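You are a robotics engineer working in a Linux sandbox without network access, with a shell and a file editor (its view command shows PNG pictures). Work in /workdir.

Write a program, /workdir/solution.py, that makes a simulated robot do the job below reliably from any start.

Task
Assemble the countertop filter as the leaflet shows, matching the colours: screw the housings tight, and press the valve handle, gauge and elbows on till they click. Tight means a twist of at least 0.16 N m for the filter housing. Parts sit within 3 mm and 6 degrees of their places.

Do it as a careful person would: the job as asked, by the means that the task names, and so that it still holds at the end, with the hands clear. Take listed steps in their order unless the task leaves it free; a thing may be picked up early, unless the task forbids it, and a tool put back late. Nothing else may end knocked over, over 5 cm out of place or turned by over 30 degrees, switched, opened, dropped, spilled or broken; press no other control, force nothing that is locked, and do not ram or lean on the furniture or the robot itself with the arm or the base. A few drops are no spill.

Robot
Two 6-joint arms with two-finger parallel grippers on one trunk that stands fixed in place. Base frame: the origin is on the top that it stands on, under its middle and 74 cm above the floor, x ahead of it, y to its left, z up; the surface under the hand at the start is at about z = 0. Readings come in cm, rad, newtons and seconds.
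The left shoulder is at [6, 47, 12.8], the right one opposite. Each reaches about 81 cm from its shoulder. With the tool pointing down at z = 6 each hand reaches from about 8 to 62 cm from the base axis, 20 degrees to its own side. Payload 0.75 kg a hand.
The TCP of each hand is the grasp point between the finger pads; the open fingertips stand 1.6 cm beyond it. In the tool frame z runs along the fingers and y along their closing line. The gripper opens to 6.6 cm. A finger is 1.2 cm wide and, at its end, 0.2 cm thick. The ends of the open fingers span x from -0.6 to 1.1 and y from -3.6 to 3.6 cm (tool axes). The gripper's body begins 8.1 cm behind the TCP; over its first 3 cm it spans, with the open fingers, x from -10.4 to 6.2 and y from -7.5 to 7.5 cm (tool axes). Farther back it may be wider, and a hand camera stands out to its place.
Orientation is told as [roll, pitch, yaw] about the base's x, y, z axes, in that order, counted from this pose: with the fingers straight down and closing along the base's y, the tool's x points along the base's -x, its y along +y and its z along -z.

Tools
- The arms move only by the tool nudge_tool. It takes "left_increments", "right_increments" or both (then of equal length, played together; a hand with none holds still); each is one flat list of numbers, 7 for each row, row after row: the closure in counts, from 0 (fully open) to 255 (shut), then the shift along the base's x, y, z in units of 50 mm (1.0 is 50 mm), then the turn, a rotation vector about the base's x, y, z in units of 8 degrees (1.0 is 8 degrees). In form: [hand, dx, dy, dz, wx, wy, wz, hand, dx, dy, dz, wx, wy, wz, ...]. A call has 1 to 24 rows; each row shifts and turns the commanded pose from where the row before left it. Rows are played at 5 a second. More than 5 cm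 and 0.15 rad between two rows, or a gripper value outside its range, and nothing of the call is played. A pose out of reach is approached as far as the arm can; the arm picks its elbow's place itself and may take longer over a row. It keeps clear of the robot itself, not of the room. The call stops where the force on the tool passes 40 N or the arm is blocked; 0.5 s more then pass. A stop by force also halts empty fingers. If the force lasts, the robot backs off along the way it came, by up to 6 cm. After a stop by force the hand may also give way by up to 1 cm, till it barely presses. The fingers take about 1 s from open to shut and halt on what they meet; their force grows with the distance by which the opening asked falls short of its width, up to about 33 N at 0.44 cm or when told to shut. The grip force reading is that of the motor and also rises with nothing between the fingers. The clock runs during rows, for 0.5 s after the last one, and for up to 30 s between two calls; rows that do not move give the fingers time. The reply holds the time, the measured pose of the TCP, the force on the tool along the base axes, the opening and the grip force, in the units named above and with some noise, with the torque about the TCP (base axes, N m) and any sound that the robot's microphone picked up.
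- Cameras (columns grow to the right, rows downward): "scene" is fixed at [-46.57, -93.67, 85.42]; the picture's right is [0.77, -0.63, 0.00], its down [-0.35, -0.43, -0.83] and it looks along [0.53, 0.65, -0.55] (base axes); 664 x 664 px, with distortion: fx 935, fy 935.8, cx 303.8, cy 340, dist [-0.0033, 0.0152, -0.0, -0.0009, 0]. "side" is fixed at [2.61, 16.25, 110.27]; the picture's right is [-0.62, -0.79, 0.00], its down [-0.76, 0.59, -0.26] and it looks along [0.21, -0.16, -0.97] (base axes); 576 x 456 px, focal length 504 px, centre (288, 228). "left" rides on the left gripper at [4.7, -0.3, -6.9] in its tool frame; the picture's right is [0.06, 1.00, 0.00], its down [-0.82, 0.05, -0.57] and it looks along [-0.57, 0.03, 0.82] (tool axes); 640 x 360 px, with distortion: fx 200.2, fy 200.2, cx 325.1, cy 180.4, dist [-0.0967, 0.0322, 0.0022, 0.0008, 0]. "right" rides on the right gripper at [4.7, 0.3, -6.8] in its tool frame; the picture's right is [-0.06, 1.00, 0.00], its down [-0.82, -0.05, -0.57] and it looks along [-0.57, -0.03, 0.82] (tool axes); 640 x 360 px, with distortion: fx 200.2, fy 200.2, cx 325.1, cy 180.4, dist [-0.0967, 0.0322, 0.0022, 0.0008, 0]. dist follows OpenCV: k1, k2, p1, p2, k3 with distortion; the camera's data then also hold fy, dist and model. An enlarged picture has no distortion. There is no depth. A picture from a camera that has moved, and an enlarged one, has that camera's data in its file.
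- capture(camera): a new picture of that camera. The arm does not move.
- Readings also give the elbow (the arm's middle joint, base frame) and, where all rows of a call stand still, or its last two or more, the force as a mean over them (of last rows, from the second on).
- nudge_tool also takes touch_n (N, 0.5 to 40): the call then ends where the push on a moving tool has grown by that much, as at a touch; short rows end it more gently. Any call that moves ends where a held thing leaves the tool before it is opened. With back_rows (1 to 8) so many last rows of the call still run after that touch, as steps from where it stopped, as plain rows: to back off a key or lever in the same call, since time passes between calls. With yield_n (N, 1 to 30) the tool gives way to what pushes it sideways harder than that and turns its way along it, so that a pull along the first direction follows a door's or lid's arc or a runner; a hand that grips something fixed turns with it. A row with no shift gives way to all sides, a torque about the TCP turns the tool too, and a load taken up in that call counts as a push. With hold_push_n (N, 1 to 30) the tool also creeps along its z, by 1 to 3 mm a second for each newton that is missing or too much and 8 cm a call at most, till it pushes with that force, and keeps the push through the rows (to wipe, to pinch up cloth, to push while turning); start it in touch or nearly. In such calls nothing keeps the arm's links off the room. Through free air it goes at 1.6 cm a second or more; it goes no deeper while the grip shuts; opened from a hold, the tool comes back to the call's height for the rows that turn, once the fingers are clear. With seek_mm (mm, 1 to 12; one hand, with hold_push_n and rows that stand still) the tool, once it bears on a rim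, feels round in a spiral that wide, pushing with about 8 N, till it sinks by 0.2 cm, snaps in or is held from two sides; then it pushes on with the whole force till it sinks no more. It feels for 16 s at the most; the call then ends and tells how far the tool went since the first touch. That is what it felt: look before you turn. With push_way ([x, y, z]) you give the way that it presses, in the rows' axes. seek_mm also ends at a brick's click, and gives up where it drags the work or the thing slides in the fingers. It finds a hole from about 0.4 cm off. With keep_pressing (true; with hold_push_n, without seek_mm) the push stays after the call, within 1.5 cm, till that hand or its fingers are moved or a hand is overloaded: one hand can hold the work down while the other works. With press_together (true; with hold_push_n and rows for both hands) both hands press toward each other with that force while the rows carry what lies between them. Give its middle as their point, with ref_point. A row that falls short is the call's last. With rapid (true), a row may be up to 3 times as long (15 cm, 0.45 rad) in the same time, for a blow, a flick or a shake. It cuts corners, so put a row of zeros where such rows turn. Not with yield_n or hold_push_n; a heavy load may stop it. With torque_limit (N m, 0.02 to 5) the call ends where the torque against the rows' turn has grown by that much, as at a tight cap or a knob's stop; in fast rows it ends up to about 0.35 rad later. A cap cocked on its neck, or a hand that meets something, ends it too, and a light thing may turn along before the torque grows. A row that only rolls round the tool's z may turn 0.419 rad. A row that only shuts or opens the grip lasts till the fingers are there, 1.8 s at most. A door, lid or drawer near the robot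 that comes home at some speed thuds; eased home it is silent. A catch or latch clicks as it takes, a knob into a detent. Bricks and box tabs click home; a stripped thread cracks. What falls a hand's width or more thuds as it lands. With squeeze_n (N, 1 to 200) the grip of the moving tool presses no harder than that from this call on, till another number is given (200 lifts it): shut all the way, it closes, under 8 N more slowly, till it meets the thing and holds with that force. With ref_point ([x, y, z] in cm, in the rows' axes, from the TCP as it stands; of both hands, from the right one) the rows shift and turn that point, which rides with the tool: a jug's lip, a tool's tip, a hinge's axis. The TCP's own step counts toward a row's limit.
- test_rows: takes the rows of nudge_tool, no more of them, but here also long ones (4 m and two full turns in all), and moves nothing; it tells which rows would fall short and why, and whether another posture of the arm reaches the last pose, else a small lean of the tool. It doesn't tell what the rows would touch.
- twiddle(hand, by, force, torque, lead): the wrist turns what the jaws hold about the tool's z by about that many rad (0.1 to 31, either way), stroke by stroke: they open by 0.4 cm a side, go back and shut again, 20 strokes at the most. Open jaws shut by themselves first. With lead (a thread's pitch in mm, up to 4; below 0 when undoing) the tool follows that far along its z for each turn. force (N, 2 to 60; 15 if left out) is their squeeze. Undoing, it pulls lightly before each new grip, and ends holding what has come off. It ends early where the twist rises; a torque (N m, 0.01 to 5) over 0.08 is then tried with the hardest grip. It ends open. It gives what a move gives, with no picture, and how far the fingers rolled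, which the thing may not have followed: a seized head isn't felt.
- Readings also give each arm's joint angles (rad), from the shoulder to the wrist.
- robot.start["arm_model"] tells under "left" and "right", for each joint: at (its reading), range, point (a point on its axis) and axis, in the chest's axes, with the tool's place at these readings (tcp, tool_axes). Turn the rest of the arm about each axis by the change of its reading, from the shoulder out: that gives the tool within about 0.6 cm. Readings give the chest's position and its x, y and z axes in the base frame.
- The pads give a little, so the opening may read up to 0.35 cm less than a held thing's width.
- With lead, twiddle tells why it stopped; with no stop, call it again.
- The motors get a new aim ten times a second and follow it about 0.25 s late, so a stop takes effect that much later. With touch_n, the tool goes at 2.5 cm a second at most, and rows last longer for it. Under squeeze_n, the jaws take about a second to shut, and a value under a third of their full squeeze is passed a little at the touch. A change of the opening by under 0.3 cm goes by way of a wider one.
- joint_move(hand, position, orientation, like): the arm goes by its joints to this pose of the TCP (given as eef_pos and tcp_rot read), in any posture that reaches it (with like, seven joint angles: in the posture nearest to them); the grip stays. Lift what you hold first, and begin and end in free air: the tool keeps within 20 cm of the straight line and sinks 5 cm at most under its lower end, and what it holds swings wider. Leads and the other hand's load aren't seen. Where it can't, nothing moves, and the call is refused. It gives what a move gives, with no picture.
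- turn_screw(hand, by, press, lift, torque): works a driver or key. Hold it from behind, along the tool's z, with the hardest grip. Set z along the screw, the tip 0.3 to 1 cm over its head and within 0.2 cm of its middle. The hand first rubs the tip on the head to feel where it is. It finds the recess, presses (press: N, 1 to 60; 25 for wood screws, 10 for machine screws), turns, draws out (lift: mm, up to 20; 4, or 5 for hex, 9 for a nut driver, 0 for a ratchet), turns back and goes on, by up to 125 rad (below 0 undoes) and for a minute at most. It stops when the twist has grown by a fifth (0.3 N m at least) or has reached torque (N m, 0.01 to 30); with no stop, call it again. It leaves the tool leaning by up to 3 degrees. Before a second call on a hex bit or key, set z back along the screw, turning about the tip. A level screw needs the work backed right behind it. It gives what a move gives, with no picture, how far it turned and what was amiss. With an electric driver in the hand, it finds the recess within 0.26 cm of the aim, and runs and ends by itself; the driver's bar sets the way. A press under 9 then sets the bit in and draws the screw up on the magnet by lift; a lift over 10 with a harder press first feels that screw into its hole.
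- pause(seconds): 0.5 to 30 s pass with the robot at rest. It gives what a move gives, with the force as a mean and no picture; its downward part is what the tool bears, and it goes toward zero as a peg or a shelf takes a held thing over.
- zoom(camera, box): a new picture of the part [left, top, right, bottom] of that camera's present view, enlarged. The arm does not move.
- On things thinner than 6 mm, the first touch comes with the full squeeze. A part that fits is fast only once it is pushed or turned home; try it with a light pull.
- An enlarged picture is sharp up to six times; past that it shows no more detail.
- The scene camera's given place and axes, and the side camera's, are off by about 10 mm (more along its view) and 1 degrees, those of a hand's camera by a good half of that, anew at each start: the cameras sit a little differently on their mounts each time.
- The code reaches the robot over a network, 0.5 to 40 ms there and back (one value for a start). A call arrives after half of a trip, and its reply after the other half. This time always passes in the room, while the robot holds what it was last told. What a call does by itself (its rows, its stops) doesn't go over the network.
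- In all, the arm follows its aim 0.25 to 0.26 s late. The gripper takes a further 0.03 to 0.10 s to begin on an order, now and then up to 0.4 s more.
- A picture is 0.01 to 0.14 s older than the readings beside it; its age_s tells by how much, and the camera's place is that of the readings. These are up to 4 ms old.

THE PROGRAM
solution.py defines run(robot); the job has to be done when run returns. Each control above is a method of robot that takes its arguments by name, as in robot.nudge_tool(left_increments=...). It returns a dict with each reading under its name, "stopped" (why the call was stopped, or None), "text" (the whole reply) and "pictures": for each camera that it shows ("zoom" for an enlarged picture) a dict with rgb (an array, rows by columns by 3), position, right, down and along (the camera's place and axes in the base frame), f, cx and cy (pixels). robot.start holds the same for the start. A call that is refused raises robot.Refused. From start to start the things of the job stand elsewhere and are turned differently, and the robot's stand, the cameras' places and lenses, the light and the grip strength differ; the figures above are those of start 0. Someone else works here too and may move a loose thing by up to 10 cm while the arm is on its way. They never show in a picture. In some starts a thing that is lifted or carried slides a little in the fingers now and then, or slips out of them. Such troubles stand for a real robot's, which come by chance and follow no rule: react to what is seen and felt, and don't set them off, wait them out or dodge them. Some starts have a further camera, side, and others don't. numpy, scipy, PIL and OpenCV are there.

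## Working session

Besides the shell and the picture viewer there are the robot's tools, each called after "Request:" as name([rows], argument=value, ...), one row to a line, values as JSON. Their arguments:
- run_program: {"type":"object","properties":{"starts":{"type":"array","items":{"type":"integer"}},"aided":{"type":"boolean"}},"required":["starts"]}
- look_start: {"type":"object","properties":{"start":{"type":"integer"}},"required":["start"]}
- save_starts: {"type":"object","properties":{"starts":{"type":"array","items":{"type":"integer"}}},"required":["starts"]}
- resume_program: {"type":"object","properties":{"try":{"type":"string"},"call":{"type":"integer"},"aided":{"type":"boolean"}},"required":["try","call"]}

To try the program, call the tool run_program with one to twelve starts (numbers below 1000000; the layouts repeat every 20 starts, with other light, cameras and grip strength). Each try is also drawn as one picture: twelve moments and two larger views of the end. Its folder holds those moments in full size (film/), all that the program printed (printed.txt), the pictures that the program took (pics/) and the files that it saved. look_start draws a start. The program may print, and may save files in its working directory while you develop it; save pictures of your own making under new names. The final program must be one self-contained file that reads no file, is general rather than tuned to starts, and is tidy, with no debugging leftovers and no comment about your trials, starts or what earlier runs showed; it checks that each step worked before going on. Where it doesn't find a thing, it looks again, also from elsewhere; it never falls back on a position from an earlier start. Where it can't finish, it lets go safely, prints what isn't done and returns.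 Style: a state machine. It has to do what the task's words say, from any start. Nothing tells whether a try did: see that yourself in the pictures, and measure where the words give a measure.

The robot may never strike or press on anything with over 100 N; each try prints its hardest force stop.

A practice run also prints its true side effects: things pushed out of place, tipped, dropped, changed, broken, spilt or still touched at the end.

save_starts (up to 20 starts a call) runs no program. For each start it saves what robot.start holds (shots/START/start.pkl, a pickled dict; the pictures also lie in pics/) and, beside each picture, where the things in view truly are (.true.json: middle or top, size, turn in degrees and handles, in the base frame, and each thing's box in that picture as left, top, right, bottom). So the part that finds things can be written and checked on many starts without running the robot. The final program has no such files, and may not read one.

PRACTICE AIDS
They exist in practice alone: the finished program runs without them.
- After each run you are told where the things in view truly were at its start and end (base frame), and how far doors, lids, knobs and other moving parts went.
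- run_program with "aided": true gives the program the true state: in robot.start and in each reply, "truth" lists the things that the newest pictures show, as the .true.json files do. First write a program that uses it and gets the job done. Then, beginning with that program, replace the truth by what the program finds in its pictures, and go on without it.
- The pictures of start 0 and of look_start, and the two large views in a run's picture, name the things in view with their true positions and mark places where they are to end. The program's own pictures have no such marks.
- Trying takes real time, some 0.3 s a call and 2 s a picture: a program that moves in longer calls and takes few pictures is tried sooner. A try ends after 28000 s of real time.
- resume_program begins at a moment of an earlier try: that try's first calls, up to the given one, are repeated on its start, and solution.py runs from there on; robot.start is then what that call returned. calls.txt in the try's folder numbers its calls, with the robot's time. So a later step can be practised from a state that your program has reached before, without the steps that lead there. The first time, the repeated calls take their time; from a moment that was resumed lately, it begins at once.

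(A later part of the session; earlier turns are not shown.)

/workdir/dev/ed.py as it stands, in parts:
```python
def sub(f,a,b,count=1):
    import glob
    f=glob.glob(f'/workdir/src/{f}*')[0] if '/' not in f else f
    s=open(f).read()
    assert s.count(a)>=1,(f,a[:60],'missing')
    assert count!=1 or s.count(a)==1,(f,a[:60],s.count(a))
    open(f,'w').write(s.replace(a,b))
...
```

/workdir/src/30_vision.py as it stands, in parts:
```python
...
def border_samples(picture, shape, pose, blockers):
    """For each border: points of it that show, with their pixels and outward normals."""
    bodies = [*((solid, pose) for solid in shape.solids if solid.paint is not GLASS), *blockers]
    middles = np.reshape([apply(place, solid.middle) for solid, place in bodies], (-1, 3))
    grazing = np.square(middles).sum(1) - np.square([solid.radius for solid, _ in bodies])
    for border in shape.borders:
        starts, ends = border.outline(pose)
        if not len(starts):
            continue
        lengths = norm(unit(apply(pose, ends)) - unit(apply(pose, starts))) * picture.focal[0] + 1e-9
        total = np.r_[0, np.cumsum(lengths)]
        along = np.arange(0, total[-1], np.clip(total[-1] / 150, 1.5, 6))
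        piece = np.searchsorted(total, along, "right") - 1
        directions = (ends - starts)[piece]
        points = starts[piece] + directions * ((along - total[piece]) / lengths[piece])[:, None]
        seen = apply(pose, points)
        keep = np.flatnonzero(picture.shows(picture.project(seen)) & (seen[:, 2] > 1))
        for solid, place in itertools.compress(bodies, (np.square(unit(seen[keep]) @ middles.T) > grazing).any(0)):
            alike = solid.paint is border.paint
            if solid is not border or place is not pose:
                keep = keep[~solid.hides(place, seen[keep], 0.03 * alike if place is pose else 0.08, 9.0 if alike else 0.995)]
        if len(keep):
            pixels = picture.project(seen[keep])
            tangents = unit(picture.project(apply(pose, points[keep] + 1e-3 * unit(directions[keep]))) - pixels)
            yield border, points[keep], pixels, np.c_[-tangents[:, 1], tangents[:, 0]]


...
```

```bash
cd /workdir && cat src/90_machine.py; cat dev/e_log.py dev/ed.py dev/build.sh dev/pr.sh dev/lib.py
```

```text
# ---------------------------------------------------------------------------
# The state machine
# ---------------------------------------------------------------------------

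STATIONS = [(26, 15, 28, -15), (41, 10, 28, 0), (41, 45, 28, 0), (41, 76, 28, 0), (26, 62, 28, -15)]
MOST_SETBACKS, MOST_PLANS = 3, 14
SCREW_SQUEEZE, SCREW_PUSH, STOP_TORQUE, TIGHT_TORQUE = 20, 4, 0.25, 0.35


class State(Enum):
    SURVEY = auto()
    CHOOSE = auto()
    SEARCH = auto()
    PLAN = auto()
    APPROACH = auto()
    GRASP = auto()
    SET_DOWN = auto()
    INSERT = auto()
    PRESS = auto()
    RELEASE = auto()
    STRADDLE = auto()
    SCREW = auto()
    TIGHTEN = auto()
    CHECK = auto()
    RECOVER = auto()
    REROUTE = auto()
    FINISH = auto()
    END = auto()


class Assembly:
    """Each state is the method of its name, and returns the next state. A setback leads to RECOVER."""

    def __init__(self, robot):
        self.robot = robot
        self.room = Room([Arm(robot, side) for side in ("left", "right")], list_jobs())
        self.arm, self.job = self.room.arms[0], self.room.jobs[0]
        self.part = self.leg = self.stroke = self.failed = None
        self.held = None  # the part's pose in the tool's frame
        self.foot = None  # the foot's pose as the working hand saw it last
        self.fast = False  # whether the part has clicked or is screwed tight
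        self.plans, self.turned = 0, 0.0

    def run(self):
        state = State.SURVEY
        while state is not State.END:
            try:
                state = getattr(self, state.name.lower())()
            except (Setback, self.robot.Refused) as setback:
                print(f"{self.job.name}, {state.name.lower()}: {setback}")
                self.job.setbacks += 1
                self.failed, state = state, State.RECOVER if self.job.setbacks <= MOST_SETBACKS else State.FINISH

    # Moves and looks that the states share

    def use(self, arm):
        if arm is not self.arm:
            self.park()
        self.arm = arm

    def park(self):
        self.go(parking(self.arm))

    def go(self, tool, lowest=4.0):
        self.arm.set_opening(FULL_WIDTH)
        travel(self.arm, self.reachable(tool, PAD), self.room.obstacles(self.arm), lowest=lowest)

    def reachable(self, tool, pivot):
        tool = self.arm.eased(tool, pivot, 0.3)
        if tool is None:
            raise Setback("the place is out of reach")
        return tool

    def carry(self, pose):
        tool = self.reachable(pose @ inverse(self.held), self.held[:3, 3])
        travel(self.arm, tool, self.room.obstacles(self.arm, self.part), apply(self.held, self.job.kind.shape.points[::3]))

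    def steer_hand(self, tool):
        self.arm.steer(self.reachable(tool, PAD), PAD)

    def steer_part(self, pose, push=0.0):
        self.arm.steer(self.reachable(pose @ inverse(self.held), self.held[:3, 3]), self.held[:3, 3], push)

    def let_go(self, opening):
        self.arm.grip(opening)
        self.held = None
        lift(self.arm, self.job.kind.top(self.part.pose) + 4.5)

    def surroundings(self):
        return self.room.screens(self.part) + [(solid, self.foot) for solid in FOOT.solids]

    def see_part(self, reach, turned=False):
        """Look at the part that rests under the hand."""
        kind = self.job.kind
        fit = locate(self.arm.look(), kind, self.part.pose, self.room.screens(self.part) + self.room.frame(), reach, turned)
        if fit.share < 0.65 * kind.clear_share:
            raise Setback("the part isn't where it was")
        self.part.pose = fit.pose

    def see_held(self, view):
        kind = self.job.kind
        if not self.grips(self.leg.start.hold):
            raise Setback("the part isn't between the fingers")
        fit = refit(view, kind, self.arm.pose @ self.held, self.surroundings(), [0.05] * 3 + [0.3] * 3)
        if fit.share < 0.5 * kind.clear_share:
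            raise Setback("the part doesn't show in the hand")
        self.part.pose, self.held = fit.pose, inverse(self.arm.pose) @ fit.pose

    def see_foot(self, view):
        things = self.room.screens(self.part) + [(solid, self.part.pose) for solid in self.job.kind.screens]
        fit = track_foot(view, self.foot, things, (0.012, 0.012, 0.03, 0.6, 0.6, 0.4))
        if fit.share < 0.45 or fit.shown < 60:
            raise Setback("the foot isn't where it was")
        self.foot = fit.pose
        self.room.put_foot(fit.pose)

    def sight(self):
        """Where the held part's underside is, counted from the plate at its seat."""
        view = self.arm.look()
        self.see_held(view)
        self.see_foot(view)
        return (inverse(self.foot @ self.job.seat(0)) @ self.part.pose)[:3, 3]

    def see_seated(self):
        """The pose of the part that the hand has let go of, counted from where it should sit."""
        kind, view = self.job.kind, self.arm.look()
        self.see_foot(view)
        fit = best_of(view.fit(kind.shape, self.seat(height), self.surroundings(), reach=0.2, slack=(0.02, 0.02, 0.1, 0.1, 0.1, 0.4))
                      for height in np.linspace(kind.home, kind.gates[-1].height, 4))
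        if fit.share < 0.6 * kind.clear_share:
            raise Setback("the part isn't on its seat")
        self.part.pose = fit.pose
        return inverse(self.seat(kind.home)) @ fit.pose

    def seat(self, height):
        """The part's pose over its seat, in the turn that the leg ends with."""
        spin = yaw_of(inverse(self.foot) @ self.leg.end.pose)
        return self.foot @ self.job.seat(height) @ turn(Z * (spin - wrap(spin, self.job.kind.period or YAW_STEP)))

    def grips(self, hold):
        return -0.7 < self.arm.width - hold.pinch.width < 0.45

    def clicked(self):
        return "snap" in self.arm.heard or "click" in self.arm.heard

    def tour(self, arm, stations):
        self.use(arm)
        views = []
        for radius, heading, height, lean in stations:
            travel(arm, arm.station(radius, heading * DEG, height, lean * DEG), self.room.obstacles(arm), lowest=18)
            views.append(arm.look())
        return views

    # The states

    def survey(self):
        """Look the table over, from other stations after each setback, and learn the arms' errors from the foot."""
        room, views = self.room, []
        for arm in room.arms:
            if arm.adrift:
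                views.append(arm.look())
                arm.reset(shift(Z * 3) @ arm.pose)
            travel(arm, parking(arm), room.obstacles(arm), lowest=18)
        for arm in room.arms:
            views += self.tour(arm, np.add(STATIONS, np.sin(self.job.setbacks * np.arange(2, 6)) * [3, 8, 2, 4]))
            arm.mount = find_mount(arm, [view for view in views if view.arm is arm])
        guess = find_foot(views)
        room.put_foot(guess)
        sightings = [(view, track_foot(view, guess, room.screens())) for view in views]
        sightings = [(view, fit) for view, fit in sightings if fit.share > 0.55 and fit.shown > 80]
        if len({view.arm for view, _ in sightings}) < len(room.arms):
            raise Setback("the foot doesn't show to both hands")
        room.foot = self.foot = calibrate(room.arms, sightings)
        for arm in room.arms:
            cast = find_cast([(view, fit) for view, fit in sightings if view.arm is arm])
            arm.cast = arm.cast + cast
            for view in (view for view in views if view.arm is arm):
                view.picture.remove_cast(cast)
        room.leaflet = find_leaflet(views)
        self.take_stock(views)
        return State.CHOOSE

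    def take_stock(self, views):
        room = self.room
        room.parts = [Part(job.kind, room.foot) for job in room.jobs if not job.done]
        for kind in PLAINEST_FIRST:
            parts = [part for part in room.parts if part.kind is kind]
            fits = find_parts(views, kind, False, table_points(0.3) + Z * 0.2, room.screens() + room.frame(), len(parts))
            for part, fit in zip(parts, [fit for fit in fits if fit.share > 0.35]):
                part.pose, part.lost = fit.pose, False
        room.spots = find_spots(views, room.screens() + room.frame())

    def choose(self):
        """The leaflet's next step; within a step the far seats go first, while nothing stands in front of them."""
        def order(job):
            place = (self.room.foot @ job.seat(0))[:3, 3]
            return job.step, -min(norm(place - arm.linkage.shoulder) for arm in self.room.arms)

        jobs = [job for job in self.room.jobs if not job.done]
        if not jobs:
            return State.FINISH
        self.job, self.part = min(jobs, key=order), None
        self.fast, self.plans, self.turned = False, 0, 0.0
        return State.PLAN

    def search(self):
        """Look for the lost part on the table and on the plate, from one lookout after another."""
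        room, part, kind = self.room, self.part, self.job.kind
        places = table_points(0.3) + Z * 0.2
        places[PLATE.gap(apply(inverse(room.foot), places + Z)) < 0, 2] = PLATE_TOP
        for arm, pose in lookouts(room, part.pose[:3, 3]):
            self.use(arm)
            self.go(pose, lowest=15)
            view, things = arm.look(), room.screens() + room.frame()
            rough = [fit for tumbled in (False, True) for fit in find_parts([view], kind, tumbled, places, things, 2)]
            fit = best_of(identify(arm, kind, fit.pose, things) for fit in distinct(kind, rough, 3, 0.4) if fit.share > 0.25)
            if fit.share > 0.8 * kind.clear_share:
                part.pose, part.lost = fit.pose, False
                return State.PLAN
        raise Setback("the part doesn't show anywhere")

    def plan(self):
        parts = [part for part in self.room.parts if part.kind is self.job.kind]
        self.plans += 1
        if self.plans > MOST_PLANS:
            return State.FINISH
        for self.part in parts:
            if self.part.lost:
                return State.SEARCH
        self.leg, self.part = min(((plan_leg(self.room, self.job, part), part) for part in parts), key=lambda pair: pair[0].effort)
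        if self.leg.effort == np.inf:
            raise Setback("no hand can bring the part to its seat")
        return State.APPROACH

    def over_part(self, gap):
        """The tool's pose with the fingertips a gap above the part."""
        tool = self.part.pose @ self.leg.start.hold.tool
        return shift(Z * (self.job.kind.top(self.part.pose) + gap + 0.4 - apply(tool, PAD)[2])) @ tool

    def approach(self):
        self.use(self.leg.start.hold.arm)
        self.part.pose = planned = self.leg.start.pose
        self.go(self.over_part(3.5))
        self.see_part(2.4, turned=True)
        twist = wrap(yaw_of(self.part.pose @ inverse(planned)), self.job.kind.period or 2 * np.pi)
        if abs(twist) > 8 * DEG or norm((self.part.pose - planned)[:2, 3]) > 1.5:
            return State.PLAN
        self.part.pose = self.part.pose @ turn(Z * (twist - yaw_of(self.part.pose @ inverse(planned))))
        return State.GRASP

    def grasp(self):
        arm, hold = self.arm, self.leg.start.hold
        arm.set_opening(hold.pinch.opening)
        for goal, play in ((lambda: self.over_part(0.7), 0.35), (lambda: self.part.pose @ hold.tool, 0.15)):
            for _ in range(3):
                self.steer_hand(goal())
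                self.see_part(0.6)
                miss = apply(goal(), PAD) - apply(arm.pose, PAD)
                if norm(miss * [1, 1, 0.6]) < play:
                    break
        self.held = inverse(arm.pose) @ self.part.pose
        self.held = shift(-Y * apply(self.held, hold.pinch.point)[1]) @ self.held
        arm.grip(0)
        if not self.grips(hold):
            raise Setback("the fingers didn't close on the part")
        lift(arm, arm.pose[2, 3] + 3.5)
        self.see_held(arm.look())
        return State.INSERT if self.leg.to_seat else State.SET_DOWN

    def set_down(self):
        goal = self.leg.end.pose
        self.carry(shift(Z * 3) @ goal)
        self.see_held(self.arm.look())
        for height in (1.0, -0.25):
            self.steer_part(shift(Z * height) @ goal)
        self.part.pose = self.arm.pose @ self.held
        self.part.pose = self.job.kind.resting(goal, apply(self.part.pose, self.job.kind.hull.middle) * [1, 1, 0])
        self.let_go(self.leg.end.hold.pinch.opening)
        return State.PLAN

    def insert(self):
        kind = self.job.kind
        self.foot = self.room.foot
        self.carry(self.seat(kind.gates[0].height + 3))
        self.arm.heard = ""
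        self.sight()
        for gate in kind.gates:
            for gap in (1.3, 0.5, 0.4, 0.35, 0.3, 0.3):
                self.steer_part(self.seat(gate.height + gap))
                offset = self.sight()
                if norm(offset[:2]) + 0.1 * (gap - 0.5) < gate.play:
                    break
        rest = kind.home + THREAD_LENGTH * (kind is HOUSING)
        for push in (1, 3, 5):
            self.steer_part(self.seat(rest - 0.1), push)
            if self.sight()[2] < rest + 0.4 or self.clicked():
                return State.PRESS if kind.home else State.RELEASE
        raise Setback("the part doesn't go down")

    def press(self):
        arm = self.arm
        for push in (8, 15, 22, 29):
            if not self.clicked():
                arm.move(shift(-0.2 * Z) @ arm.pose, push)
        arm.follow([arm.joints], 0.7)
        if not self.clicked():
            raise Setback("the part didn't click")
        self.fast = True
        return State.RELEASE

    def release(self):
        self.let_go(self.leg.end.hold.pinch.opening)
        return State.STRADDLE if self.job.kind is HOUSING and not self.fast else State.CHECK

    def on_housing(self, yaw, rise=0.0):
        """The tool's pose for a turn of the housing."""
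        height = (inverse(self.foot) @ self.part.pose)[2, 3]
        return self.foot @ self.job.seat(height + rise) @ turn(Z * (yaw - yaw_of(self.foot))) @ self.stroke.hold.tool

    def straddle(self):
        self.stroke = plan_stroke(self.room, self.part, self.arm)
        self.use(self.stroke.hold.arm)
        self.go(self.on_housing(self.stroke.start, 5.5))
        for rise in (3.2, 0.5):
            self.see_seated()
            self.steer_hand(self.on_housing(self.stroke.start, rise))
        return State.SCREW

    def screw(self):
        """One stroke clockwise under a light push, and back with open fingers."""
        arm, stroke = self.arm, self.stroke
        if self.turned > 4 * np.pi * THREAD_LENGTH / THREAD_PITCH:
            raise Setback("the housing doesn't get tight")
        self.see_seated()
        self.steer_hand(self.on_housing(stroke.start))
        arm.grip(0, SCREW_SQUEEZE)
        if not self.grips(stroke.hold):
            raise Setback("the fingers didn't close on the housing")
        grip = inverse(self.on_housing(stroke.start)) @ arm.pose
        way = [arm.joints_for(self.on_housing(yaw, THREAD_PITCH * (yaw - stroke.start) / (2 * np.pi)) @ grip)
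               for yaw in np.linspace(stroke.start, stroke.end, 60)]
        self.turned += stroke.start - stroke.end
        try:
            arm.follow(way, 2.0, SCREW_PUSH, torque_limit=STOP_TORQUE)
        except Halted:
            return State.TIGHTEN
        if arm.twist > STOP_TORQUE:
            return State.TIGHTEN
        arm.grip(FULL_WIDTH)
        arm.follow(way[::-1], 2.0)
        return State.SCREW

    def tighten(self):
        """Wind the wrist up in small steps till the twist, less the wrist's own friction, is enough."""
        arm = self.arm
        arm.grip(0)
        for _ in range(16):
            if arm.twist < TIGHT_TORQUE:
                arm.play([arm.aim + [0, 0, 0, 0, 0, 0.02]] * 2)
        self.fast = arm.twist >= TIGHT_TORQUE
        return State.RELEASE

    def check(self):
        kind, miss = self.job.kind, self.see_seated()
        if kind is HOUSING and not self.fast:
            return State.STRADDLE
        sits = norm(miss[:2, 3]) < 0.3 and miss[2, 3] < 0.4 and max(tilt_of(miss), bool(kind.period) * abs(yaw_of(miss))) < 6 * DEG
        if not sits or kind.home and not self.fast:
            raise Setback("the part isn't home")
        self.job.done = True
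        self.room.parts.remove(self.part)
        return State.CHOOSE

    def recover(self):
        """Get the hand into free air, and go on from what is known of the part."""
        arm, part = self.arm, self.part
        if self.failed is State.SURVEY:
            return State.SURVEY
        if self.held is not None:
            part.pose = arm.pose @ self.held
            self.fast = self.failed in (State.INSERT, State.PRESS) and self.clicked()
            if self.grips(self.leg.start.hold) and not self.fast:
                return State.REROUTE
        self.let_go(FULL_WIDTH if self.held is None else self.leg.start.hold.pinch.opening)
        if self.failed is not State.CHECK and norm((inverse(self.foot @ self.job.seat(0)) @ part.pose)[:2, 3]) < 1:
            return State.CHECK
        part.lost = True
        return State.SEARCH if self.job.setbacks % 4 else State.SURVEY

    def reroute(self):
        """Plan anew for the part as it now lies in the hand; every other time it is set down and taken afresh."""
        arm, kind = self.arm, self.job.kind
        lift(arm, arm.pose[2, 3] - kind.bottom(self.part.pose) + PLATE_TOP + kind.gates[0].height + 3)
        self.see_held(arm.look())
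        hold = Hold(arm, self.leg.start.hold.pinch, inverse(self.held))
        leg = plan_leg(self.room, self.job, self.part, hold, regrip=self.job.setbacks % 2 == 0)
        if leg.effort == np.inf:
            raise Setback("the part can't be set down")
        self.leg = leg
        return State.INSERT if leg.to_seat else State.SET_DOWN

    def finish(self):
        undone = [job.name for job in self.room.jobs if not job.done]
        print("Not done: " + ", ".join(undone) if undone else "The filter is assembled.")
        if not undone:
            self.park()
        return State.END


def run(robot):
    Assembly(robot).run()


# ---- dev instrumentation ----
import time as _time, pickle as _pickle, sys as _sys
np.set_printoptions(precision=2, suppress=True, linewidth=220)
_NAMES={'sediment cartridge':CARTRIDGES['sediment'],'carbon cartridge':CARTRIDGES['carbon'],'ceramic cartridge':CARTRIDGES['ceramic'],'filter housing':HOUSING,'valve handle':HANDLE,'pressure gauge':GAUGE,'red elbow':ELBOWS['red'],'blue elbow':ELBOWS['blue']}
_KN={v:k for k,v in _NAMES.items()}
class _Spy:
    def __init__(s,r): s.r=r; s.start=r.start; s.Refused=r.Refused; s.n=0; s.truth=[]; s.t=0; s.pics=0
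    def __getattr__(s,k):
        def f(**a):
            s.n+=1; r=getattr(s.r,k)(**a); s.t=r.get('time',s.t)
            if k in('capture','zoom'): s.truth=r.get('truth',[]); s.pics+=1
            if r.get('stopped') or r.get('heard') or 'out of reach' in r.get('text',''): print('   !',s.n,r.get('stopped'),r.get('heard'),[l for l in r['text'].split('\n') if not l.startswith(('left','right','chest','time'))][:3])
            return r
        return f
def _tp(t):
    T=upright([*t['centre'][:2],t['foot_top_z'][0]+(3 if t['name']=='filter foot' else 0)],t.get('yaw',0)*DEG)
    return T@shift(Y*0.53) if 'elbow' in t['name'] else T
def _p6(T): return f'{T[:3,3]}{(rotation_vector(T)/DEG).round(1)}'
def _rel(T): return f'{T[:3,3]} tilt{(T[:2,2]/DEG).round(1)} yaw {yaw_of(T)/DEG:.1f}'
_last={}
def _wrapf(name):
    f=globals()[name]
    def g(*a,**k):
        r=f(*a,**k); _last[name]=r; return r
    globals()[name]=g
for _n in('refit','locate'): _wrapf(_n)
_fit=View.fit
def _vfit(s,shape,*a,**k):
    r=_fit(s,shape,*a,**k)
    if shape is FOOT: _last['foot']=r
    return r
View.fit=_vfit
_look=Arm.look
def _alook(s,*a,**k):
    v=_look(s,*a,**k); _last['view']=v; return v
Arm.look=_alook
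_REC=[]
def _note(s,what):
    v=_last['view']; _REC.append(dict(n=s.robot.n,what=what,side=v.arm.side,camera=v.camera,mount=v.arm.mount,width=v.width,kind=_KN[s.job.kind],part=s.part and s.part.pose,foot=s.foot,place=s.job.place,truth=s.robot.truth,placed=[(_KN[k],p) for k,p in s.room.placed(s.part)],aim=v.arm.aim,cast=v.arm.cast,joints=v.joints))
def _true_rel(s):
    F=[_tp(t) for t in s.robot.truth if t['name']=='filter foot']
    if F: _last['F']=F[0]
    P=[inverse(_last['F']@s.job.seat(0))@_tp(t) for t in s.robot.truth if t['name']==_KN[s.job.kind] and 'F' in _last]
    if not P: return ''
    T=min(P,key=lambda T:norm(T[:2,3])); return f' TRUE {T[:3,3]} yaw {yaw_of(T)/DEG:.1f}'
def _after(name,fn):
    f=getattr(Assembly,name)
    def g(s,*a,**k):
        try: return f(s,*a,**k)
        finally:
            try: fn(s)
            except Exception as e: print('   log error',name,repr(e))
    setattr(Assembly,name,g)
def _l_sight(s):
    f=_last['foot']; _note(s,'sight')
    print(f"   {s.robot.n} sight {_rel(inverse(s.foot@s.job.seat(0))@s.part.pose)} sh {_last['refit'].share:.2f} foot {f.share:.2f}/{f.shown:.0f} d {f.doubt(np.r_[s.job.place,1.5]):.3f} Fz {s.arm.force[2]:.0f}"+_true_rel(s))
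def _l_part(s):
    _note(s,'part'); print(f"   {s.robot.n} part {_rel(s.part.pose)} sh {_last['locate'].share:.2f} miss {apply(inverse(s.arm.pose)@s.part.pose@s.leg.start.hold.tool,PAD)-PAD}")
def _l_grasp(s):
    _note(s,'held'); print(f"   {s.robot.n} held w {s.arm.width} dev {_p6(shift(-PAD)@s.held@s.leg.start.hold.tool@shift(PAD))} sh {_last['refit'].share:.2f}")
def _l_plan(s):
    l=s.leg; h=l.start.hold
    print(f"   plan {h.arm.side} w {h.pinch.width} lean {np.degrees(np.arcsin(-h.tool[2,0])):.0f} eff {l.effort:.1f}={l.start.effort:.1f}+{l.end.effort:.1f} from {l.start.pose[:3,3].round(1)} to {'SEAT' if l.to_seat else ''}{l.end.pose[:3,3].round(1)}")
def _l_survey(s):
    r=s.room; print('   foot',_rel(r.foot),'leaflet',r.leaflet is not None and r.leaflet[:2,3],'spots',len(r.spots),*[(a.errors[:6]/DEG).round(1) for a in r.arms]); print('  ',*[f"{_KN[p.kind][:4]}{None if p.lost else p.pose[:2,3].round()}" for p in r.parts])
_wrapf('best_of')
def _l_seated(s):
    f=_last['foot']; _note(s,'check')
    print(f"   {s.robot.n} seated {_rel(inverse(s.seat(s.job.kind.home))@s.part.pose)} sh {_last['best_of'].share:.2f} foot {f.share:.2f}/{f.shown:.0f} pad {apply(inverse(s.foot@s.job.seat(0))@s.arm.pose,PAD)}"+_true_rel(s))
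def _l_screw(s): print(f"   twist {s.arm.twist:.2f} F {s.arm.force} turned {s.turned:.1f} fast {s.fast}")
def _l_straddle(s): print(f"   stroke {s.stroke.hold.arm.side} {s.stroke.start-s.stroke.end:.1f} lean {np.degrees(np.arcsin(-s.stroke.hold.tool[2,0])):.0f}")
_identify=identify
def identify(arm,kind,guess,things):
    t=_time.time(); f=_identify(arm,kind,guess,things); print(f"   identify {apply(guess,kind.hull.middle)} -> {apply(f.pose,kind.hull.middle)} tilt {tilt_of(f.pose)/DEG:.0f} sh {f.share:.2f} {_time.time()-t:.0f}s"); return f
for _n,_f in(('sight',_l_sight),('see_seated',_l_seated),('screw',_l_screw),('tighten',_l_screw),('press',_l_screw),('straddle',_l_straddle),('see_part',_l_part),('grasp',_l_grasp),('plan',_l_plan),('survey',_l_survey)): _after(_n,_f)
_T0=_time.time()
def _state(name):
    f=getattr(Assembly,name)
    def g(s):
        if name!='choose': print(f'{name.upper()} {s.job.name} call {s.robot.n} t {s.robot.t:.0f} real {_time.time()-_T0:.0f}')
        if name in('choose','recover'): _keep(s,name)
        return f(s)
    setattr(Assembly,name,g)
for _s in State:
    if _s is not State.END: _state(_s.name.lower())
class _P(_pickle.Pickler):
    def persistent_id(s,o):
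        if isinstance(o,_Spy): return 'robot'
        if isinstance(o,Kind): return _KN[o]
        if isinstance(o,Picture): return 'pic'
        if isinstance(o,type) and globals().get(o.__name__) is o: return 'class '+o.__name__
def _keep(s,name):
    with open(f'state{s.robot.n}_{name}.pkl','wb') as f: _P(f).dump(s.__dict__)
def _restore(robot,file):
    class U(_pickle.Unpickler):
        def persistent_load(s,k): return robot if k=='robot' else _NAMES[k] if k in _NAMES else None if k=='pic' else globals()[k[6:]]
    s=object.__new__(Assembly); s.__dict__.update(U(open(file,'rb')).load())
    import re,os
    robot.n=int(re.search(r'state(\d+)_',file).group(1)); st=_pickle.load(open(os.path.dirname(file)+'/start.pkl','rb')); _pickle.dump(st,open('start.pkl','wb'))
    for a in s.room.arms: a.lens=Picture(st['pictures'][a.side])
    first=[State[file.split('_')[-1][:-4].upper()]]; sv=s.survey
    s.survey=lambda: first.pop() if first else sv()
    return s
RESUME=None
def run(robot):
    spy=_Spy(robot); out=_sys.stdout; _sys.stdout=open('log.txt','w',buffering=1)
    try:
        if RESUME: _restore(spy,RESUME).run()
        else: _pickle.dump(robot.start,open('start.pkl','wb')); Assembly(spy).run()
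    finally: _pickle.dump(_REC,open('rec.pkl','wb')); _sys.stdout=out; print(*[l[:110] for l in open('log.txt').read().split('\n') if l[:1].islower() and not l.startswith(('check','halted')) or l.startswith(('Not','The'))][-8:],sep='\n')
def sub(f,a,b,count=1):
    import glob
    f=glob.glob(f'/workdir/src/{f}*')[0] if '/' not in f else f
    s=open(f).read()
    assert s.count(a)>=1,(f,a[:60],'missing')
    assert count!=1 or s.count(a)==1,(f,a[:60],s.count(a))
    open(f,'w').write(s.replace(a,b))
def span(f,a,b,new):
    import glob
    f=glob.glob(f'/workdir/src/{f}*')[0] if '/' not in f else f
    s=open(f).read(); i=s.index(a); j=s.index(b,i) if b else len(s)
    open(f,'w').write(s[:i]+new+s[j:])
#!/bin/sh
# usage: build.sh [epilogue files]
cd /workdir && cat src/*.py "$@" > solution.py && python3 -m py_compile solution.py
#!/bin/sh
grep -v -e '^PLAN' -e '^GRASP' -e '^RELEASE' -e '^APPROACH' -e ^CHECK /workdir/runs/$1/log.txt | sed 's/  */ /g; s/\[ /[/g; s/ \]/]/g' | cut -c1-${2:-170}
import glob,json,pickle,sys,os,time
import numpy as np
np.set_printoptions(precision=3,suppress=True,linewidth=220)
for _f in sorted(glob.glob('/workdir/src/*.py')): exec(compile(open(_f).read(),_f,'exec'))
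sys.path.insert(0,'/workdir/dev')
from mont import mont
def load(f):
    j=json.load(open(f[:-4]+'.json')); j['rgb']=cv2.imread(f)[...,::-1]; p=Picture(j); p.raw=j['rgb']; return p
def draw(pic,items,im=None,sc=1):
    if im is None: im=cv2.resize(np.ascontiguousarray(np.uint8(np.clip(pic.rgb,0,255))[...,::-1]),None,fx=sc,fy=sc,interpolation=cv2.INTER_CUBIC)
    for shape,pose,bl in items:
        for border,points,px,n in border_samples(pic,shape,pose,bl):
            o,ok=pic.find_border(px,n,border.paint,3)
            for u,k in zip((px+0.5)*sc-0.5,ok&(abs(o)<1.3)): im[int(round(u[1])),int(round(u[0]))]=(0,255,0) if k else (255,0,255)
    return im
def eul(T): return Rotation.from_matrix(T[:3,:3]).as_euler('xyz',degrees=True)
def p6(T): return np.r_[T[:3,3],rotation_vector(T)/DEG]
```

```bash
cd /workdir/dev && cat t26.py t27.py && python3 - <<'E'
from ed import *
sub('30','alike = solid.paint is border.paint','alike = solid.paint is not None and solid.paint.bounds is border.paint.bounds')
E
time python3 t26.py gauge,elbow 023_start1 023_start2 023_start8; ls ../runs
```

```text
from t22 import *
kinds=sys.argv[1].split(','); 
for run in sys.argv[2:]:
  out={}
  for r in recs(run):
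    if not any(k in r['kind'] for k in kinds): continue
    p=pic_of(run,r); c=inverse(r['camera']); k=NAMES[r['kind']]
    bl=[(s,r['mount']) for s in finger_shape(r['width']).solids]+[(s,c@T) for kk,T in r['placed'] for s in NAMES[kk].screens]+[(s,c@r['foot']) for s in FOOT.solids]
    g=c@r['part']@turn(Z*(-10*DEG if k is GAUGE and run<'024' else 0))
    f=fit_shape(p,k.shape,g,g,bl,0.25,[0.1]*3+[0.4]*3); T=r['camera']@f.pose; s=f"{f.share:.2f}"
    if r['what'] in('sight','check'):
        F=[tp(t) for t in r['truth'] if t['name']=='filter foot'][0]
        P=min([inverse(F)@tp(t) for t in r['truth'] if t['name']==r['kind']],key=lambda T:norm(T[:2,3]-r['place']))
        E=inverse(r['foot'])@T; out.setdefault((r['kind'],r['what']),[]).append(np.r_[f.share,(E-P)[:3,3],wrap(yaw_of(E)-yaw_of(P))/DEG])
    else: out.setdefault((r['kind'],r['what']),[]).append([f.share,T[2,3]])
  for k,v in out.items(): v=np.array(v); print(run,*k,len(v),'min',v[:,0].min().round(2),v.mean(0).round(2))
from t22 import *
ims=[]
for a in sys.argv[1:]:
    if 'start' in a: run=a; R=recs(run); continue
    r=min(R,key=lambda r:abs(r['n']-int(a))); p=pic_of(run,r); c=inverse(r['camera']); k=NAMES[r['kind']]
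    bl=[(s,r['mount']) for s in finger_shape(r['width']).solids]+[(s,c@T) for kk,T in r['placed'] for s in NAMES[kk].screens]
    g=c@r['part']; b2=bl+[(s,c@r['foot']) for s in FOOT.solids]
    f=fit_shape(p,k.shape,g,g,b2,0.25,[0.1]*3+[0.4]*3); p.rgb=p.rgb*1.0
    im=draw(p,[(k.shape,f.pose,b2),(FOOT,c@r['foot'],bl+[(s,f.pose) for s in k.screens])],sc=3); m=p.project(apply(f.pose,k.hull.middle))
    ims.append(cv2.getRectSubPix(im,(500,420),tuple(map(float,3*m))))
mont(ims,3,'/workdir/v/a.png')
023_start1 pressure gauge part 7 min 0.89 [0.91 0.03]
023_start1 pressure gauge held 2 min 0.93 [0.93 3.32]
023_start1 pressure gauge sight 7 min 0.88 [ 0.89 -0.01  0.01  0.03  0.84]
023_start1 pressure gauge check 1 min 0.89 [ 0.89 -0.06 -0.   -0.09  0.12]
023_start1 red elbow part 4 min 0.87 [ 0.91 -0.2 ]
023_start1 red elbow held 1 min 0.92 [0.92 3.58]
023_start1 red elbow sight 4 min 0.92 [ 0.93 -0.01 -0.1  -0.08  0.53]
023_start1 red elbow check 1 min 0.93 [ 0.93 -0.08 -0.12 -0.26  0.28]
023_start1 blue elbow part 19 min 0.74 [ 0.83 -0.41]
023_start1 blue elbow held 5 min 0.11 [0.67 0.37]
023_start2 pressure gauge part 7 min 0.9 [ 0.93 -0.11]
023_start2 pressure gauge held 2 min 0.9 [0.93 3.32]
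023_start2 pressure gauge sight 7 min 0.9 [ 0.91  0.07  0.02 -0.01  0.55]
023_start2 pressure gauge check 1 min 0.88 [ 0.88  0.02  0.03 -0.07  0.54]
023_start2 red elbow part 8 min 0.93 [ 0.95 -0.15]
023_start2 red elbow held 2 min 0.88 [0.88 3.5 ]
023_start2 red elbow sight 17 min 0.85 [ 0.9   0.08 -0.01  0.16  0.44]
023_start2 red elbow check 1 min 0.84 [ 0.84  0.01 -0.13 -0.04  0.78]
023_start2 blue elbow part 4 min 0.76 [ 0.81 -0.14]
023_start2 blue elbow held 1 min 0.75 [0.75 3.65]
023_start2 blue elbow sight 6 min 0.81 [0.86 0.08 0.17 0.05 0.61]
023_start2 blue elbow check 1 min 0.93 [0.93 0.04 0.18 0.07 0.02]
023_start8 pressure gauge part 8 min 0.8 [ 0.86 -0.02]
023_start8 pressure gauge held 2 min 0.78 [0.85 3.4 ]
023_start8 pressure gauge sight 8 min 0.89 [ 0.9   0.03 -0.01  0.01  0.14]
023_start8 pressure gauge check 1 min 0.92 [ 0.92  0.06 -0.02 -0.09  0.17]
023_start8 blue elbow part 3 min 0.93 [0.96 0.28]
023_start8 blue elbow held 1 min 0.96 [0.96 3.74]
023_start8 blue elbow sight 8 min 0.91 [ 0.94 -0.08  0.   -0.08  1.5 ]
023_start8 blue elbow check 1 min 0.95 [ 0.95 -0.09  0.04 -0.16  0.55]
023_start8 red elbow part 8 min 0.92 [0.95 0.07]
023_start8 red elbow held 2 min 0.93 [0.93 3.52]
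023_start8 red elbow sight 6 min 0.9 [ 0.91 -0.06  0.16  0.02 -0.03]
023_start8 red elbow check 1 min 0.93 [ 0.93 -0.03  0.04 -0.55 -0.27]
002_start15
003_start15
004_start15
005_start13
006_start13
007_start4
008_start4
009_start13
010_start4
011_start4
012_start4
013_start4
014_start7
015_start7
016_start0
016_start1
016_start2
016_start3
017_start0
018_start0
018_start5
019_start0
020_start0
021_start0
022_start0
023_start1
023_start2
023_start7
023_start8
real	0m6.907s
user	0m6.830s
sys	0m0.252s
```

```bash
cd /workdir/dev && cat t22.py | head -30; ./pr.sh 023_start2 200 | grep -n -A32 "INSERT red elbow" | head -70; ./pr.sh 023_start8 200 | grep -A10 "INSERT red elbow"
```

```text
from ov import *
def tp(t):
    T=upright([*t['centre'][:2],t['foot_top_z'][0]+(3 if t['name']=='filter foot' else 0)],t.get('yaw',0)*DEG)
    return T@shift(Y*0.53) if 'elbow' in t['name'] else T
if __name__=='__main__':
  run=sys.argv[1]; R=recs(run); ims=[]
  for r in R:
    if r['kind']!='filter housing': continue
    p=pic_of(run,r); c=inverse(r['camera']); k=HOUSING
    bl=[(s,r['mount']) for s in finger_shape(r['width']).solids]+[(s,c@T) for kk,T in r['placed'] for s in NAMES[kk].screens]+[(s,c@r['foot']) for s in FOOT.solids]
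    g=c@r['part']; g[:3,3]*=0.97
    f=fit_shape(p,k.shape,g,g,bl,0.25,[0.05]*3+[0.3]*3); T=r['camera']@f.pose
    if r['what'] in('sight','check'):
        F=[tp(t) for t in r['truth'] if t['name']=='filter foot'][0]
        P=min([inverse(F)@tp(t) for t in r['truth'] if t['name']=='filter housing'],key=lambda T:norm(T[:2,3]-r['place']))
        E=inverse(r['foot'])@T; print(r['n'],r['what'],(E-P)[:3,3],(E[:2,2]/DEG).round(1),round(f.share,2),(inverse(r['mount'])@f.pose)[:3,3])
    else: print(r['n'],r['what'],T[:3,3],(T[:2,2]/DEG).round(1),round(f.share,2),(inverse(r['mount'])@f.pose)[:3,3])
    if r['n'] in map(int,sys.argv[2:]):
        uv=p.project(apply(f.pose,k.shape.points)); m=(uv.min(0)+uv.max(0))/2; h=np.ptp(uv,axis=0).max()/2+8
        ims.append(cv2.resize(cv2.getRectSubPix(draw(p,[(k.shape,f.pose,bl)],sc=3),(int(6*h),int(6*h)),tuple(map(float,3*m))),(500,500)))
  if ims: mont(ims,3,'/workdir/v/a.png')
284:INSERT red elbow call 596 t 997 real 1641
285- 598 sight [-0.27 0.5 4.61] tilt[-0.9 -0.4] yaw 0.1 sh 0.87 foot 0.59/139 d 0.034 Fz -1 TRUE [-0.38 0.52 4.6] yaw 0.0
286- 600 sight [0.01 0.18 2.72] tilt[-0.3 -0.3] yaw -0.4 sh 0.91 foot 0.62/113 d 0.038 Fz 0 TRUE [-0.05 0.24 2.7] yaw -1.0
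287- 602 sight [-0.11 0.21 2.85] tilt[0.1 -0.8] yaw -0.3 sh 0.93 foot 0.60/111 d 0.036 Fz 1 TRUE [-0.15 0.24 2.8] yaw -1.0
288- 604 sight [-0.11 0.12 2.8] tilt[0.4 -0.6] yaw -0.3 sh 0.93 foot 0.24/53 d 0.042 Fz 1 TRUE [-0.14 0.14 2.7] yaw -1.0
289- 606 sight [-0.06 0.07 2.5] tilt[0.3 -0.5] yaw -0.1 sh 0.92 foot 0.62/116 d 0.038 Fz 0 TRUE [-0.13 0.04 2.4] yaw -1.0
290- 608 sight [-0.02 0.06 2.57] tilt[0. -0.6] yaw -0.1 sh 0.95 foot 0.60/112 d 0.039 Fz -0 TRUE [-0.13 0.04 2.5] yaw -1.0
291- 610 sight [-0.02 0.5 0.94] tilt[0.7 -0.] yaw 1.4 sh 0.63 foot 0.62/90 d 0.046 Fz 7 TRUE [-0.12 0.54 0.9] yaw 4.0
292- 612 sight [-0.01 0.48 0.92] tilt[-0.2 0.4] yaw 1.0 sh 0.66 foot 0.62/91 d 0.045 Fz 8 TRUE [-0.09 0.44 0.8] yaw 2.0
293- 614 sight [-0.03 0.5 1.09] tilt[0.5 2.7] yaw 1.5 sh 0.73 foot 0.63/91 d 0.042 Fz 6 TRUE [-0.08 0.44 0.8] yaw 1.0
294-red elbow, insert: the part doesn't go down
295-RECOVER red elbow call 614 t 1018 real 1694
296-REROUTE red elbow call 614 t 1018 real 1694
297:INSERT red elbow call 616 t 1021 real 1701
298- 618 sight [-0.37 -0.11 4.39] tilt[-0.8 1.8] yaw -0.2 sh 0.87 foot 0.63/142 d 0.033 Fz 1 TRUE [-0.41 -0.19 4.1] yaw -1.0
299- 620 sight [-0.07 0.04 2.91] tilt[0.2 1.8] yaw -0.7 sh 0.88 foot 0.61/124 d 0.033 Fz -1 TRUE [-0.12 -0.06 2.7] yaw -1.0
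300- 622 sight [-0.11 -0.04 2.17] tilt[-0.4 0.9] yaw -0.2 sh 0.89 foot 0.63/127 d 0.029 Fz 0 TRUE [-0.23 -0.07 2.] yaw 0.0
301- 624 sight [0.08 -0.1 2.23] tilt[-0.9 1.8] yaw 0.0 sh 0.87 foot 0.62/123 d 0.033 Fz -2 TRUE [-0.02 -0.15 2.] yaw 0.0
302- 626 sight [-0.17 -0.08 2.04] tilt[-0. 0.4] yaw 0.1 sh 0.87 foot 0.62/124 d 0.030 Fz 0 TRUE [-0.23 -0.07 1.8] yaw 0.0
303- 628 sight [0.05 0.08 2.3] tilt[-1.1 -0.1] yaw -0.2 sh 0.89 foot 0.58/117 d 0.032 Fz -1 TRUE [-0.04 0.05 2.2] yaw 0.0
304- 630 sight [0.04 0.03 2.18] tilt[-0.6 0.2] yaw -0.3 sh 0.88 foot 0.59/117 d 0.034 Fz 0 TRUE [-0.04 0.05 2.] yaw 0.0
305- 632 sight [0.03 0.12 0.66] tilt[-0.7 0.4] yaw -0.3 sh 0.95 foot 0.58/96 d 0.053 Fz 3 TRUE [-0.04 0.15 0.6] yaw -1.0
306-PRESS red elbow call 632 t 1035 real 1735
307- ! 633 None snap ['heard: snap']
308- twist 0.00 F [0.6 -0.5 1.9] turned 0.0 fast True
309- 637 seated [-0.02 0.01 -0.03] tilt[-0.1 0.1] yaw -0.5 sh 0.84 foot 0.62/159 pad [-0.32 0.19 7.16] TRUE [-0.04 0.15 0.5] yaw -1.0
310- plan left w 1.7 lean -10 eff 2.7=0.3+2.4 from [18.6 28.3 0.2] to SEAT[19.8 5.6 3.5]
311- 640 part [18.83 28.02 -0.17] tilt[-0.7 -0.3] yaw 6.1 sh 0.76 miss [-0.94 0.05 5.56]
312- 642 part [18.82 27.89 -0.32] tilt[-0.8 -0.1] yaw 7.2 sh 0.74 miss [-0.5 -0.17 2.77]
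313- 644 part [18.87 27.94 -0.17] tilt[-0.5 -0.3] yaw 6.3 sh 0.65 miss [0.16 0.06 -0.2]
314- 646 part [18.84 27.95 -0.17] tilt[-0.6 -0.3] yaw 7.5 sh 0.64 miss [-0.06 -0.03 -0.15]
315- 649 held w 1.63 dev [0.01 0.01 -0.2][0.1 0.3 -1.] sh 0.48
316-INSERT blue elbow call 649 t 1059 real 1772
317- 652 sight [-0.13 0.06 4.81] tilt[-0.4 -1.1] yaw -0.5 sh 0.81 foot 0.96/180 d 0.024 Fz -1 TRUE [-0.23 -0.05 4.8] yaw -1.0
318- 654 sight [-0.06 0.26 3.03] tilt[-0.8 -1.7] yaw -0.1 sh 0.89 foot 0.96/169 d 0.025 Fz 2 TRUE [-0.15 0.06 3.] yaw 0.0
319- 656 sight [0.08 -0.04 2.17] tilt[-0.2 -0.4] yaw -0.3 sh 0.84 foot 0.93/156 d 0.023 Fz 0 TRUE [-0.01 -0.23 2.1] yaw -1.0
320- 658 sight [0.07 -0.03 2.25] tilt[-0.3 -0.4] yaw -0.3 sh 0.84 foot 0.92/156 d 0.023 Fz -2 TRUE [-0.02 -0.13 2.2] yaw -1.0
321- 660 sight [-0.03 0.05 2.25] tilt[-0.1 -0.7] yaw -0.3 sh 0.87 foot 0.93/158 d 0.023 Fz 2 TRUE [-0.12 -0.14 2.2] yaw -1.0
322- 662 sight [0. 0.1 0.59] tilt[-0.5 -0.9] yaw -0.0 sh 0.89 foot 0.90/123 d 0.025 Fz 5 TRUE [-0.03 -0.03 0.6] yaw -1.0
323-PRESS blue elbow call 662 t 1072 real 1799
324- ! 663 None snap ['heard: snap']
325- twist 0.01 F [-1.5 1.1 0.1] turned 0.0 fast True
326- 667 seated [-0. 0.07 0.19] tilt[0. 0.3] yaw -0.7 sh 0.93 foot 0.93/180 pad [-0.05 0.14 6.83] TRUE [-0.02 -0.13 0.5] yaw -1.0
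327-FINISH blue elbow call 667 t 1078 real 1810
328-The filter is assembled.
INSERT red elbow call 502 t 884 real 1434
 504 sight [-0.22 0.09 4.84] tilt[-0.6 0.3] yaw -0.3 sh 0.80 foot 0.68/150 d 0.033 Fz 1 TRUE [-0.21 -0.02 4.9] yaw 0.0
 506 sight [-0.04 0.05 3.21] tilt[-0.5 0.1] yaw 0.1 sh 0.83 foot 0.72/146 d 0.030 Fz 1 TRUE [-0. -0.09 3.2] yaw 0.0
 508 sight [-0.03 -0.06 2.27] tilt[0.3 -0.2] yaw -0.1 sh 0.86 foot 0.73/145 d 0.026 Fz 1 TRUE [0.01 -0.19 2.2] yaw 0.0
 510 sight [-0.05 -0.05 2.27] tilt[0.6 -0.1] yaw 0.1 sh 0.85 foot 0.72/142 d 0.026 Fz 1 TRUE [0.01 -0.19 2.2] yaw 0.0
 512 sight [-0.05 -0.03 2.11] tilt[0.5 -0.2] yaw -0.1 sh 0.87 foot 0.72/141 d 0.027 Fz 1 TRUE [0.01 -0.19 2.1] yaw 0.0
 ! 513 None snap ['heard: snap', 'stops so far: 2, the hardest at 40 N']
 514 sight [-0.06 0.11 0.52] tilt[1. -2.] yaw 0.4 sh 0.89 foot 0.71/126 d 0.024 Fz 3 TRUE [-0. -0.09 0.5] yaw 0.0
PRESS red elbow call 514 t 898 real 1462
 twist 0.04 F [1.3 1.7 0.4] turned 0.0 fast True
 518 seated [-0.02 -0.01 -0.33] tilt[-0.1 -0.2] yaw -0.9 sh 0.91 foot 0.71/148 pad [-0.08 -0.14 6.74] TRUE [-0. -0.09 0.5] yaw 0.0
```

```bash
cd /workdir/dev && ./pr.sh 023_start8 190 | grep -B9 -A12 "valve handle, grasp" | head -50; grep -h "twist" ../runs/023_start*/log.txt | grep -v "turned 0.0" | awk '{print $2, $(NF-2), $NF}' | tr '\n' ';' | sed 's/ False//g'
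```

```text
 328 seated [0.02 -0.09 -0.15] tilt[-0.4 0.8] yaw 0.2 sh 0.77 foot 0.74/227 pad [0.05 0.34 12.35] TRUE [-0. -0.05 0.] yaw 164.0
 plan right w 4.4 lean -17 eff 2.7=1.0+1.6 from [22.5 -43. 0.2] to SEAT[42.7 -12.6 3.5]
 330 part [22.62 -42.75 0.41] tilt[0.9 0.5] yaw 114.9 sh 0.83 miss [-1.61 0.24 4.2]
 332 part [22.7 -42.7 0.26] tilt[1.3 1.1] yaw -65.4 sh 0.96 miss [-0.55 -0.05 1.93]
 334 part [22.67 -42.7 0.2] tilt[1.5 1.2] yaw -65.4 sh 0.97 miss [-0.14 0.02 0.59]
 336 part [22.68 -42.69 0.19] tilt[1.4 1.2] yaw -65.4 sh 0.97 miss [-0.14 0.02 0.59]
 338 part [22.68 -42.69 0.19] tilt[1.4 1.1] yaw -65.3 sh 0.97 miss [-0.14 0.01 0.59]
 ! 339 stopped in row 1 (right hand): the force on the tool passed its limit at 40 N (the readings are from after the stop); the commanded pose is now the measured one None ['stops so far: 1
 339 held w 6.26 dev [-0.14 -0. 0.59][0.1 0.8 -0.1] sh 0.97
valve handle, grasp: stopped in row 1 (right hand): the force on the tool passed its limit at 40 N (the readings are from after the stop); the commanded pose is now the measured one
RECOVER valve handle call 339 t 671 real 1116
SEARCH valve handle call 342 t 674 real 1120
 identify [22.39 -42.41 1.] -> [22.45 -42.33 1.13] tilt 2 sh 0.92 3s
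 plan right w 4.4 lean -17 eff 2.6=1.0+1.6 from [22.5 -42.3 0.3] to SEAT[42.7 -12.6 3.5]
 347 part [22.82 -42.22 -0.23] tilt[-3.3 -2.5] yaw -66.9 sh 0.89 miss [-1.49 -0.1 5.15]
 349 part [22.62 -42.24 0.3] tilt[-1.2 -1.] yaw -67.0 sh 0.89 miss [-0.12 0.07 1.35]
 351 part [22.57 -42.26 0.29] tilt[0.3 0.3] yaw -67.3 sh 0.97 miss [-0.43 -0.01 1.87]
 353 part [22.59 -42.26 0.24] tilt[0.4 0.8] yaw -67.2 sh 0.97 miss [-0.11 0.06 0.54]
 355 part [22.58 -42.27 0.2] tilt[0.5 1.2] yaw -67.4 sh 0.97 miss [-0.12 0.04 0.55]
 357 part [22.58 -42.26 0.19] tilt[0.5 1.6] yaw -67.4 sh 0.97 miss [-0.12 0.04 0.55]
 ! 358 stopped in row 1 (right hand): the force on the tool passed its limit at 40 N (the readings are from after the stop); the commanded pose is now the measured one None ['stops so far: 2
 358 held w 5.66 dev [-0.12 0. 0.55][1.3 1.3 0.8] sh 0.97
valve handle, grasp: stopped in row 1 (right hand): the force on the tool passed its limit at 40 N (the readings are from after the stop); the commanded pose is now the measured one
RECOVER valve handle call 358 t 690 real 1147
SEARCH valve handle call 361 t 693 real 1151
 identify [21.93 -41.07 0.97] -> [22.01 -41.01 1.14] tilt 2 sh 0.97 3s
 plan right w 4.4 lean -17 eff 2.6=0.9+1.6 from [22. -41. 0.3] to SEAT[42.7 -12.6 3.5]
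 366 part [22.08 -40.94 0.25] tilt[2.9 0.2] yaw 109.2 sh 0.90 miss [-1.18 0.09 4.71]
 368 part [22.08 -40.93 0.24] tilt[2.1 0.1] yaw -71.2 sh 0.85 miss [-0.57 -0.1 1.8]
 370 part [22.1 -40.93 0.25] tilt[1.6 0.5] yaw -71.5 sh 0.97 miss [-0.12 -0.03 0.46]
 372 part [22.1 -40.93 0.25] tilt[1.1 0.9] yaw -71.7 sh 0.97 miss [-0.11 -0.03 0.45]
 374 part [22.15 -40.93 0.21] tilt[0.5 1.3] yaw -72.0 sh 0.96 miss [-0.14 -0.05 0.56]
 377 held w 4.28 dev [-0.25 0.01 0.49][0.2 0.9 2.8] sh 0.97
INSERT valve handle call 377 t 710 real 1177
 379 sight [0.12 -0.05 4.33] tilt[-0.1 0.7] yaw -179.7 sh 0.79 foot 0.73/294 d 0.020 Fz 2 TRUE [0.09 -0.06 4.4] yaw 0.0
0.06 5.2;0.10 10.5;0.00 15.7;0.36 20.9;0.39 20.9 True;0.08 5.5;0.05 11.0;0.06 16.5;0.05 16.5;0.06 22.0;0.38 27.5;0.37 27.5 True;0.06 5.5;0.04 11.0;0.05 16.5;0.35 22.0;0.37 22.0 True;0.06 5.5;0.06 11.0;0.04 16.5;0.38 22.0;0.36 22.0 True;0.05 5.5;0.07 11.0;0.06 16.5;0.08 22.0;0.12 22.0;0.36 27.5;0.37 27.5 True;0.05 5.5;0.08 11.0;0.09 11.0;0.06 16.5;0.08 22.0;0.10 22.0;0.07 27.5;0.07 33.0;0.17 33.0;0.28 38.5;0.65 38.5 True;0.05 5.5;0.09 11.0;0.10 11.0;0.05 16.5;0.38 22.0;0.50 22.0 True;0.06 5.5;0.04 11.0;0.07 16.5;0.37 22.0;0.36 22.0 True;0.04 5.2;0.08 10.5;0.05 15.7;0.36 20.9;0.38 20.9 True;0.04 5.5;0.03 11.0;0.02 16.5;0.35 22.0;0.37 22.0 True;0.05 5.5;0.04 11.0;0.03 16.5;0.01 22.0;0.04 22.0;0.35 27.5;0.37 27.5 True;0.05 5.2;0.06 10.5;0.03 15.7;0.37 20.9;0.37 20.9 True;
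```

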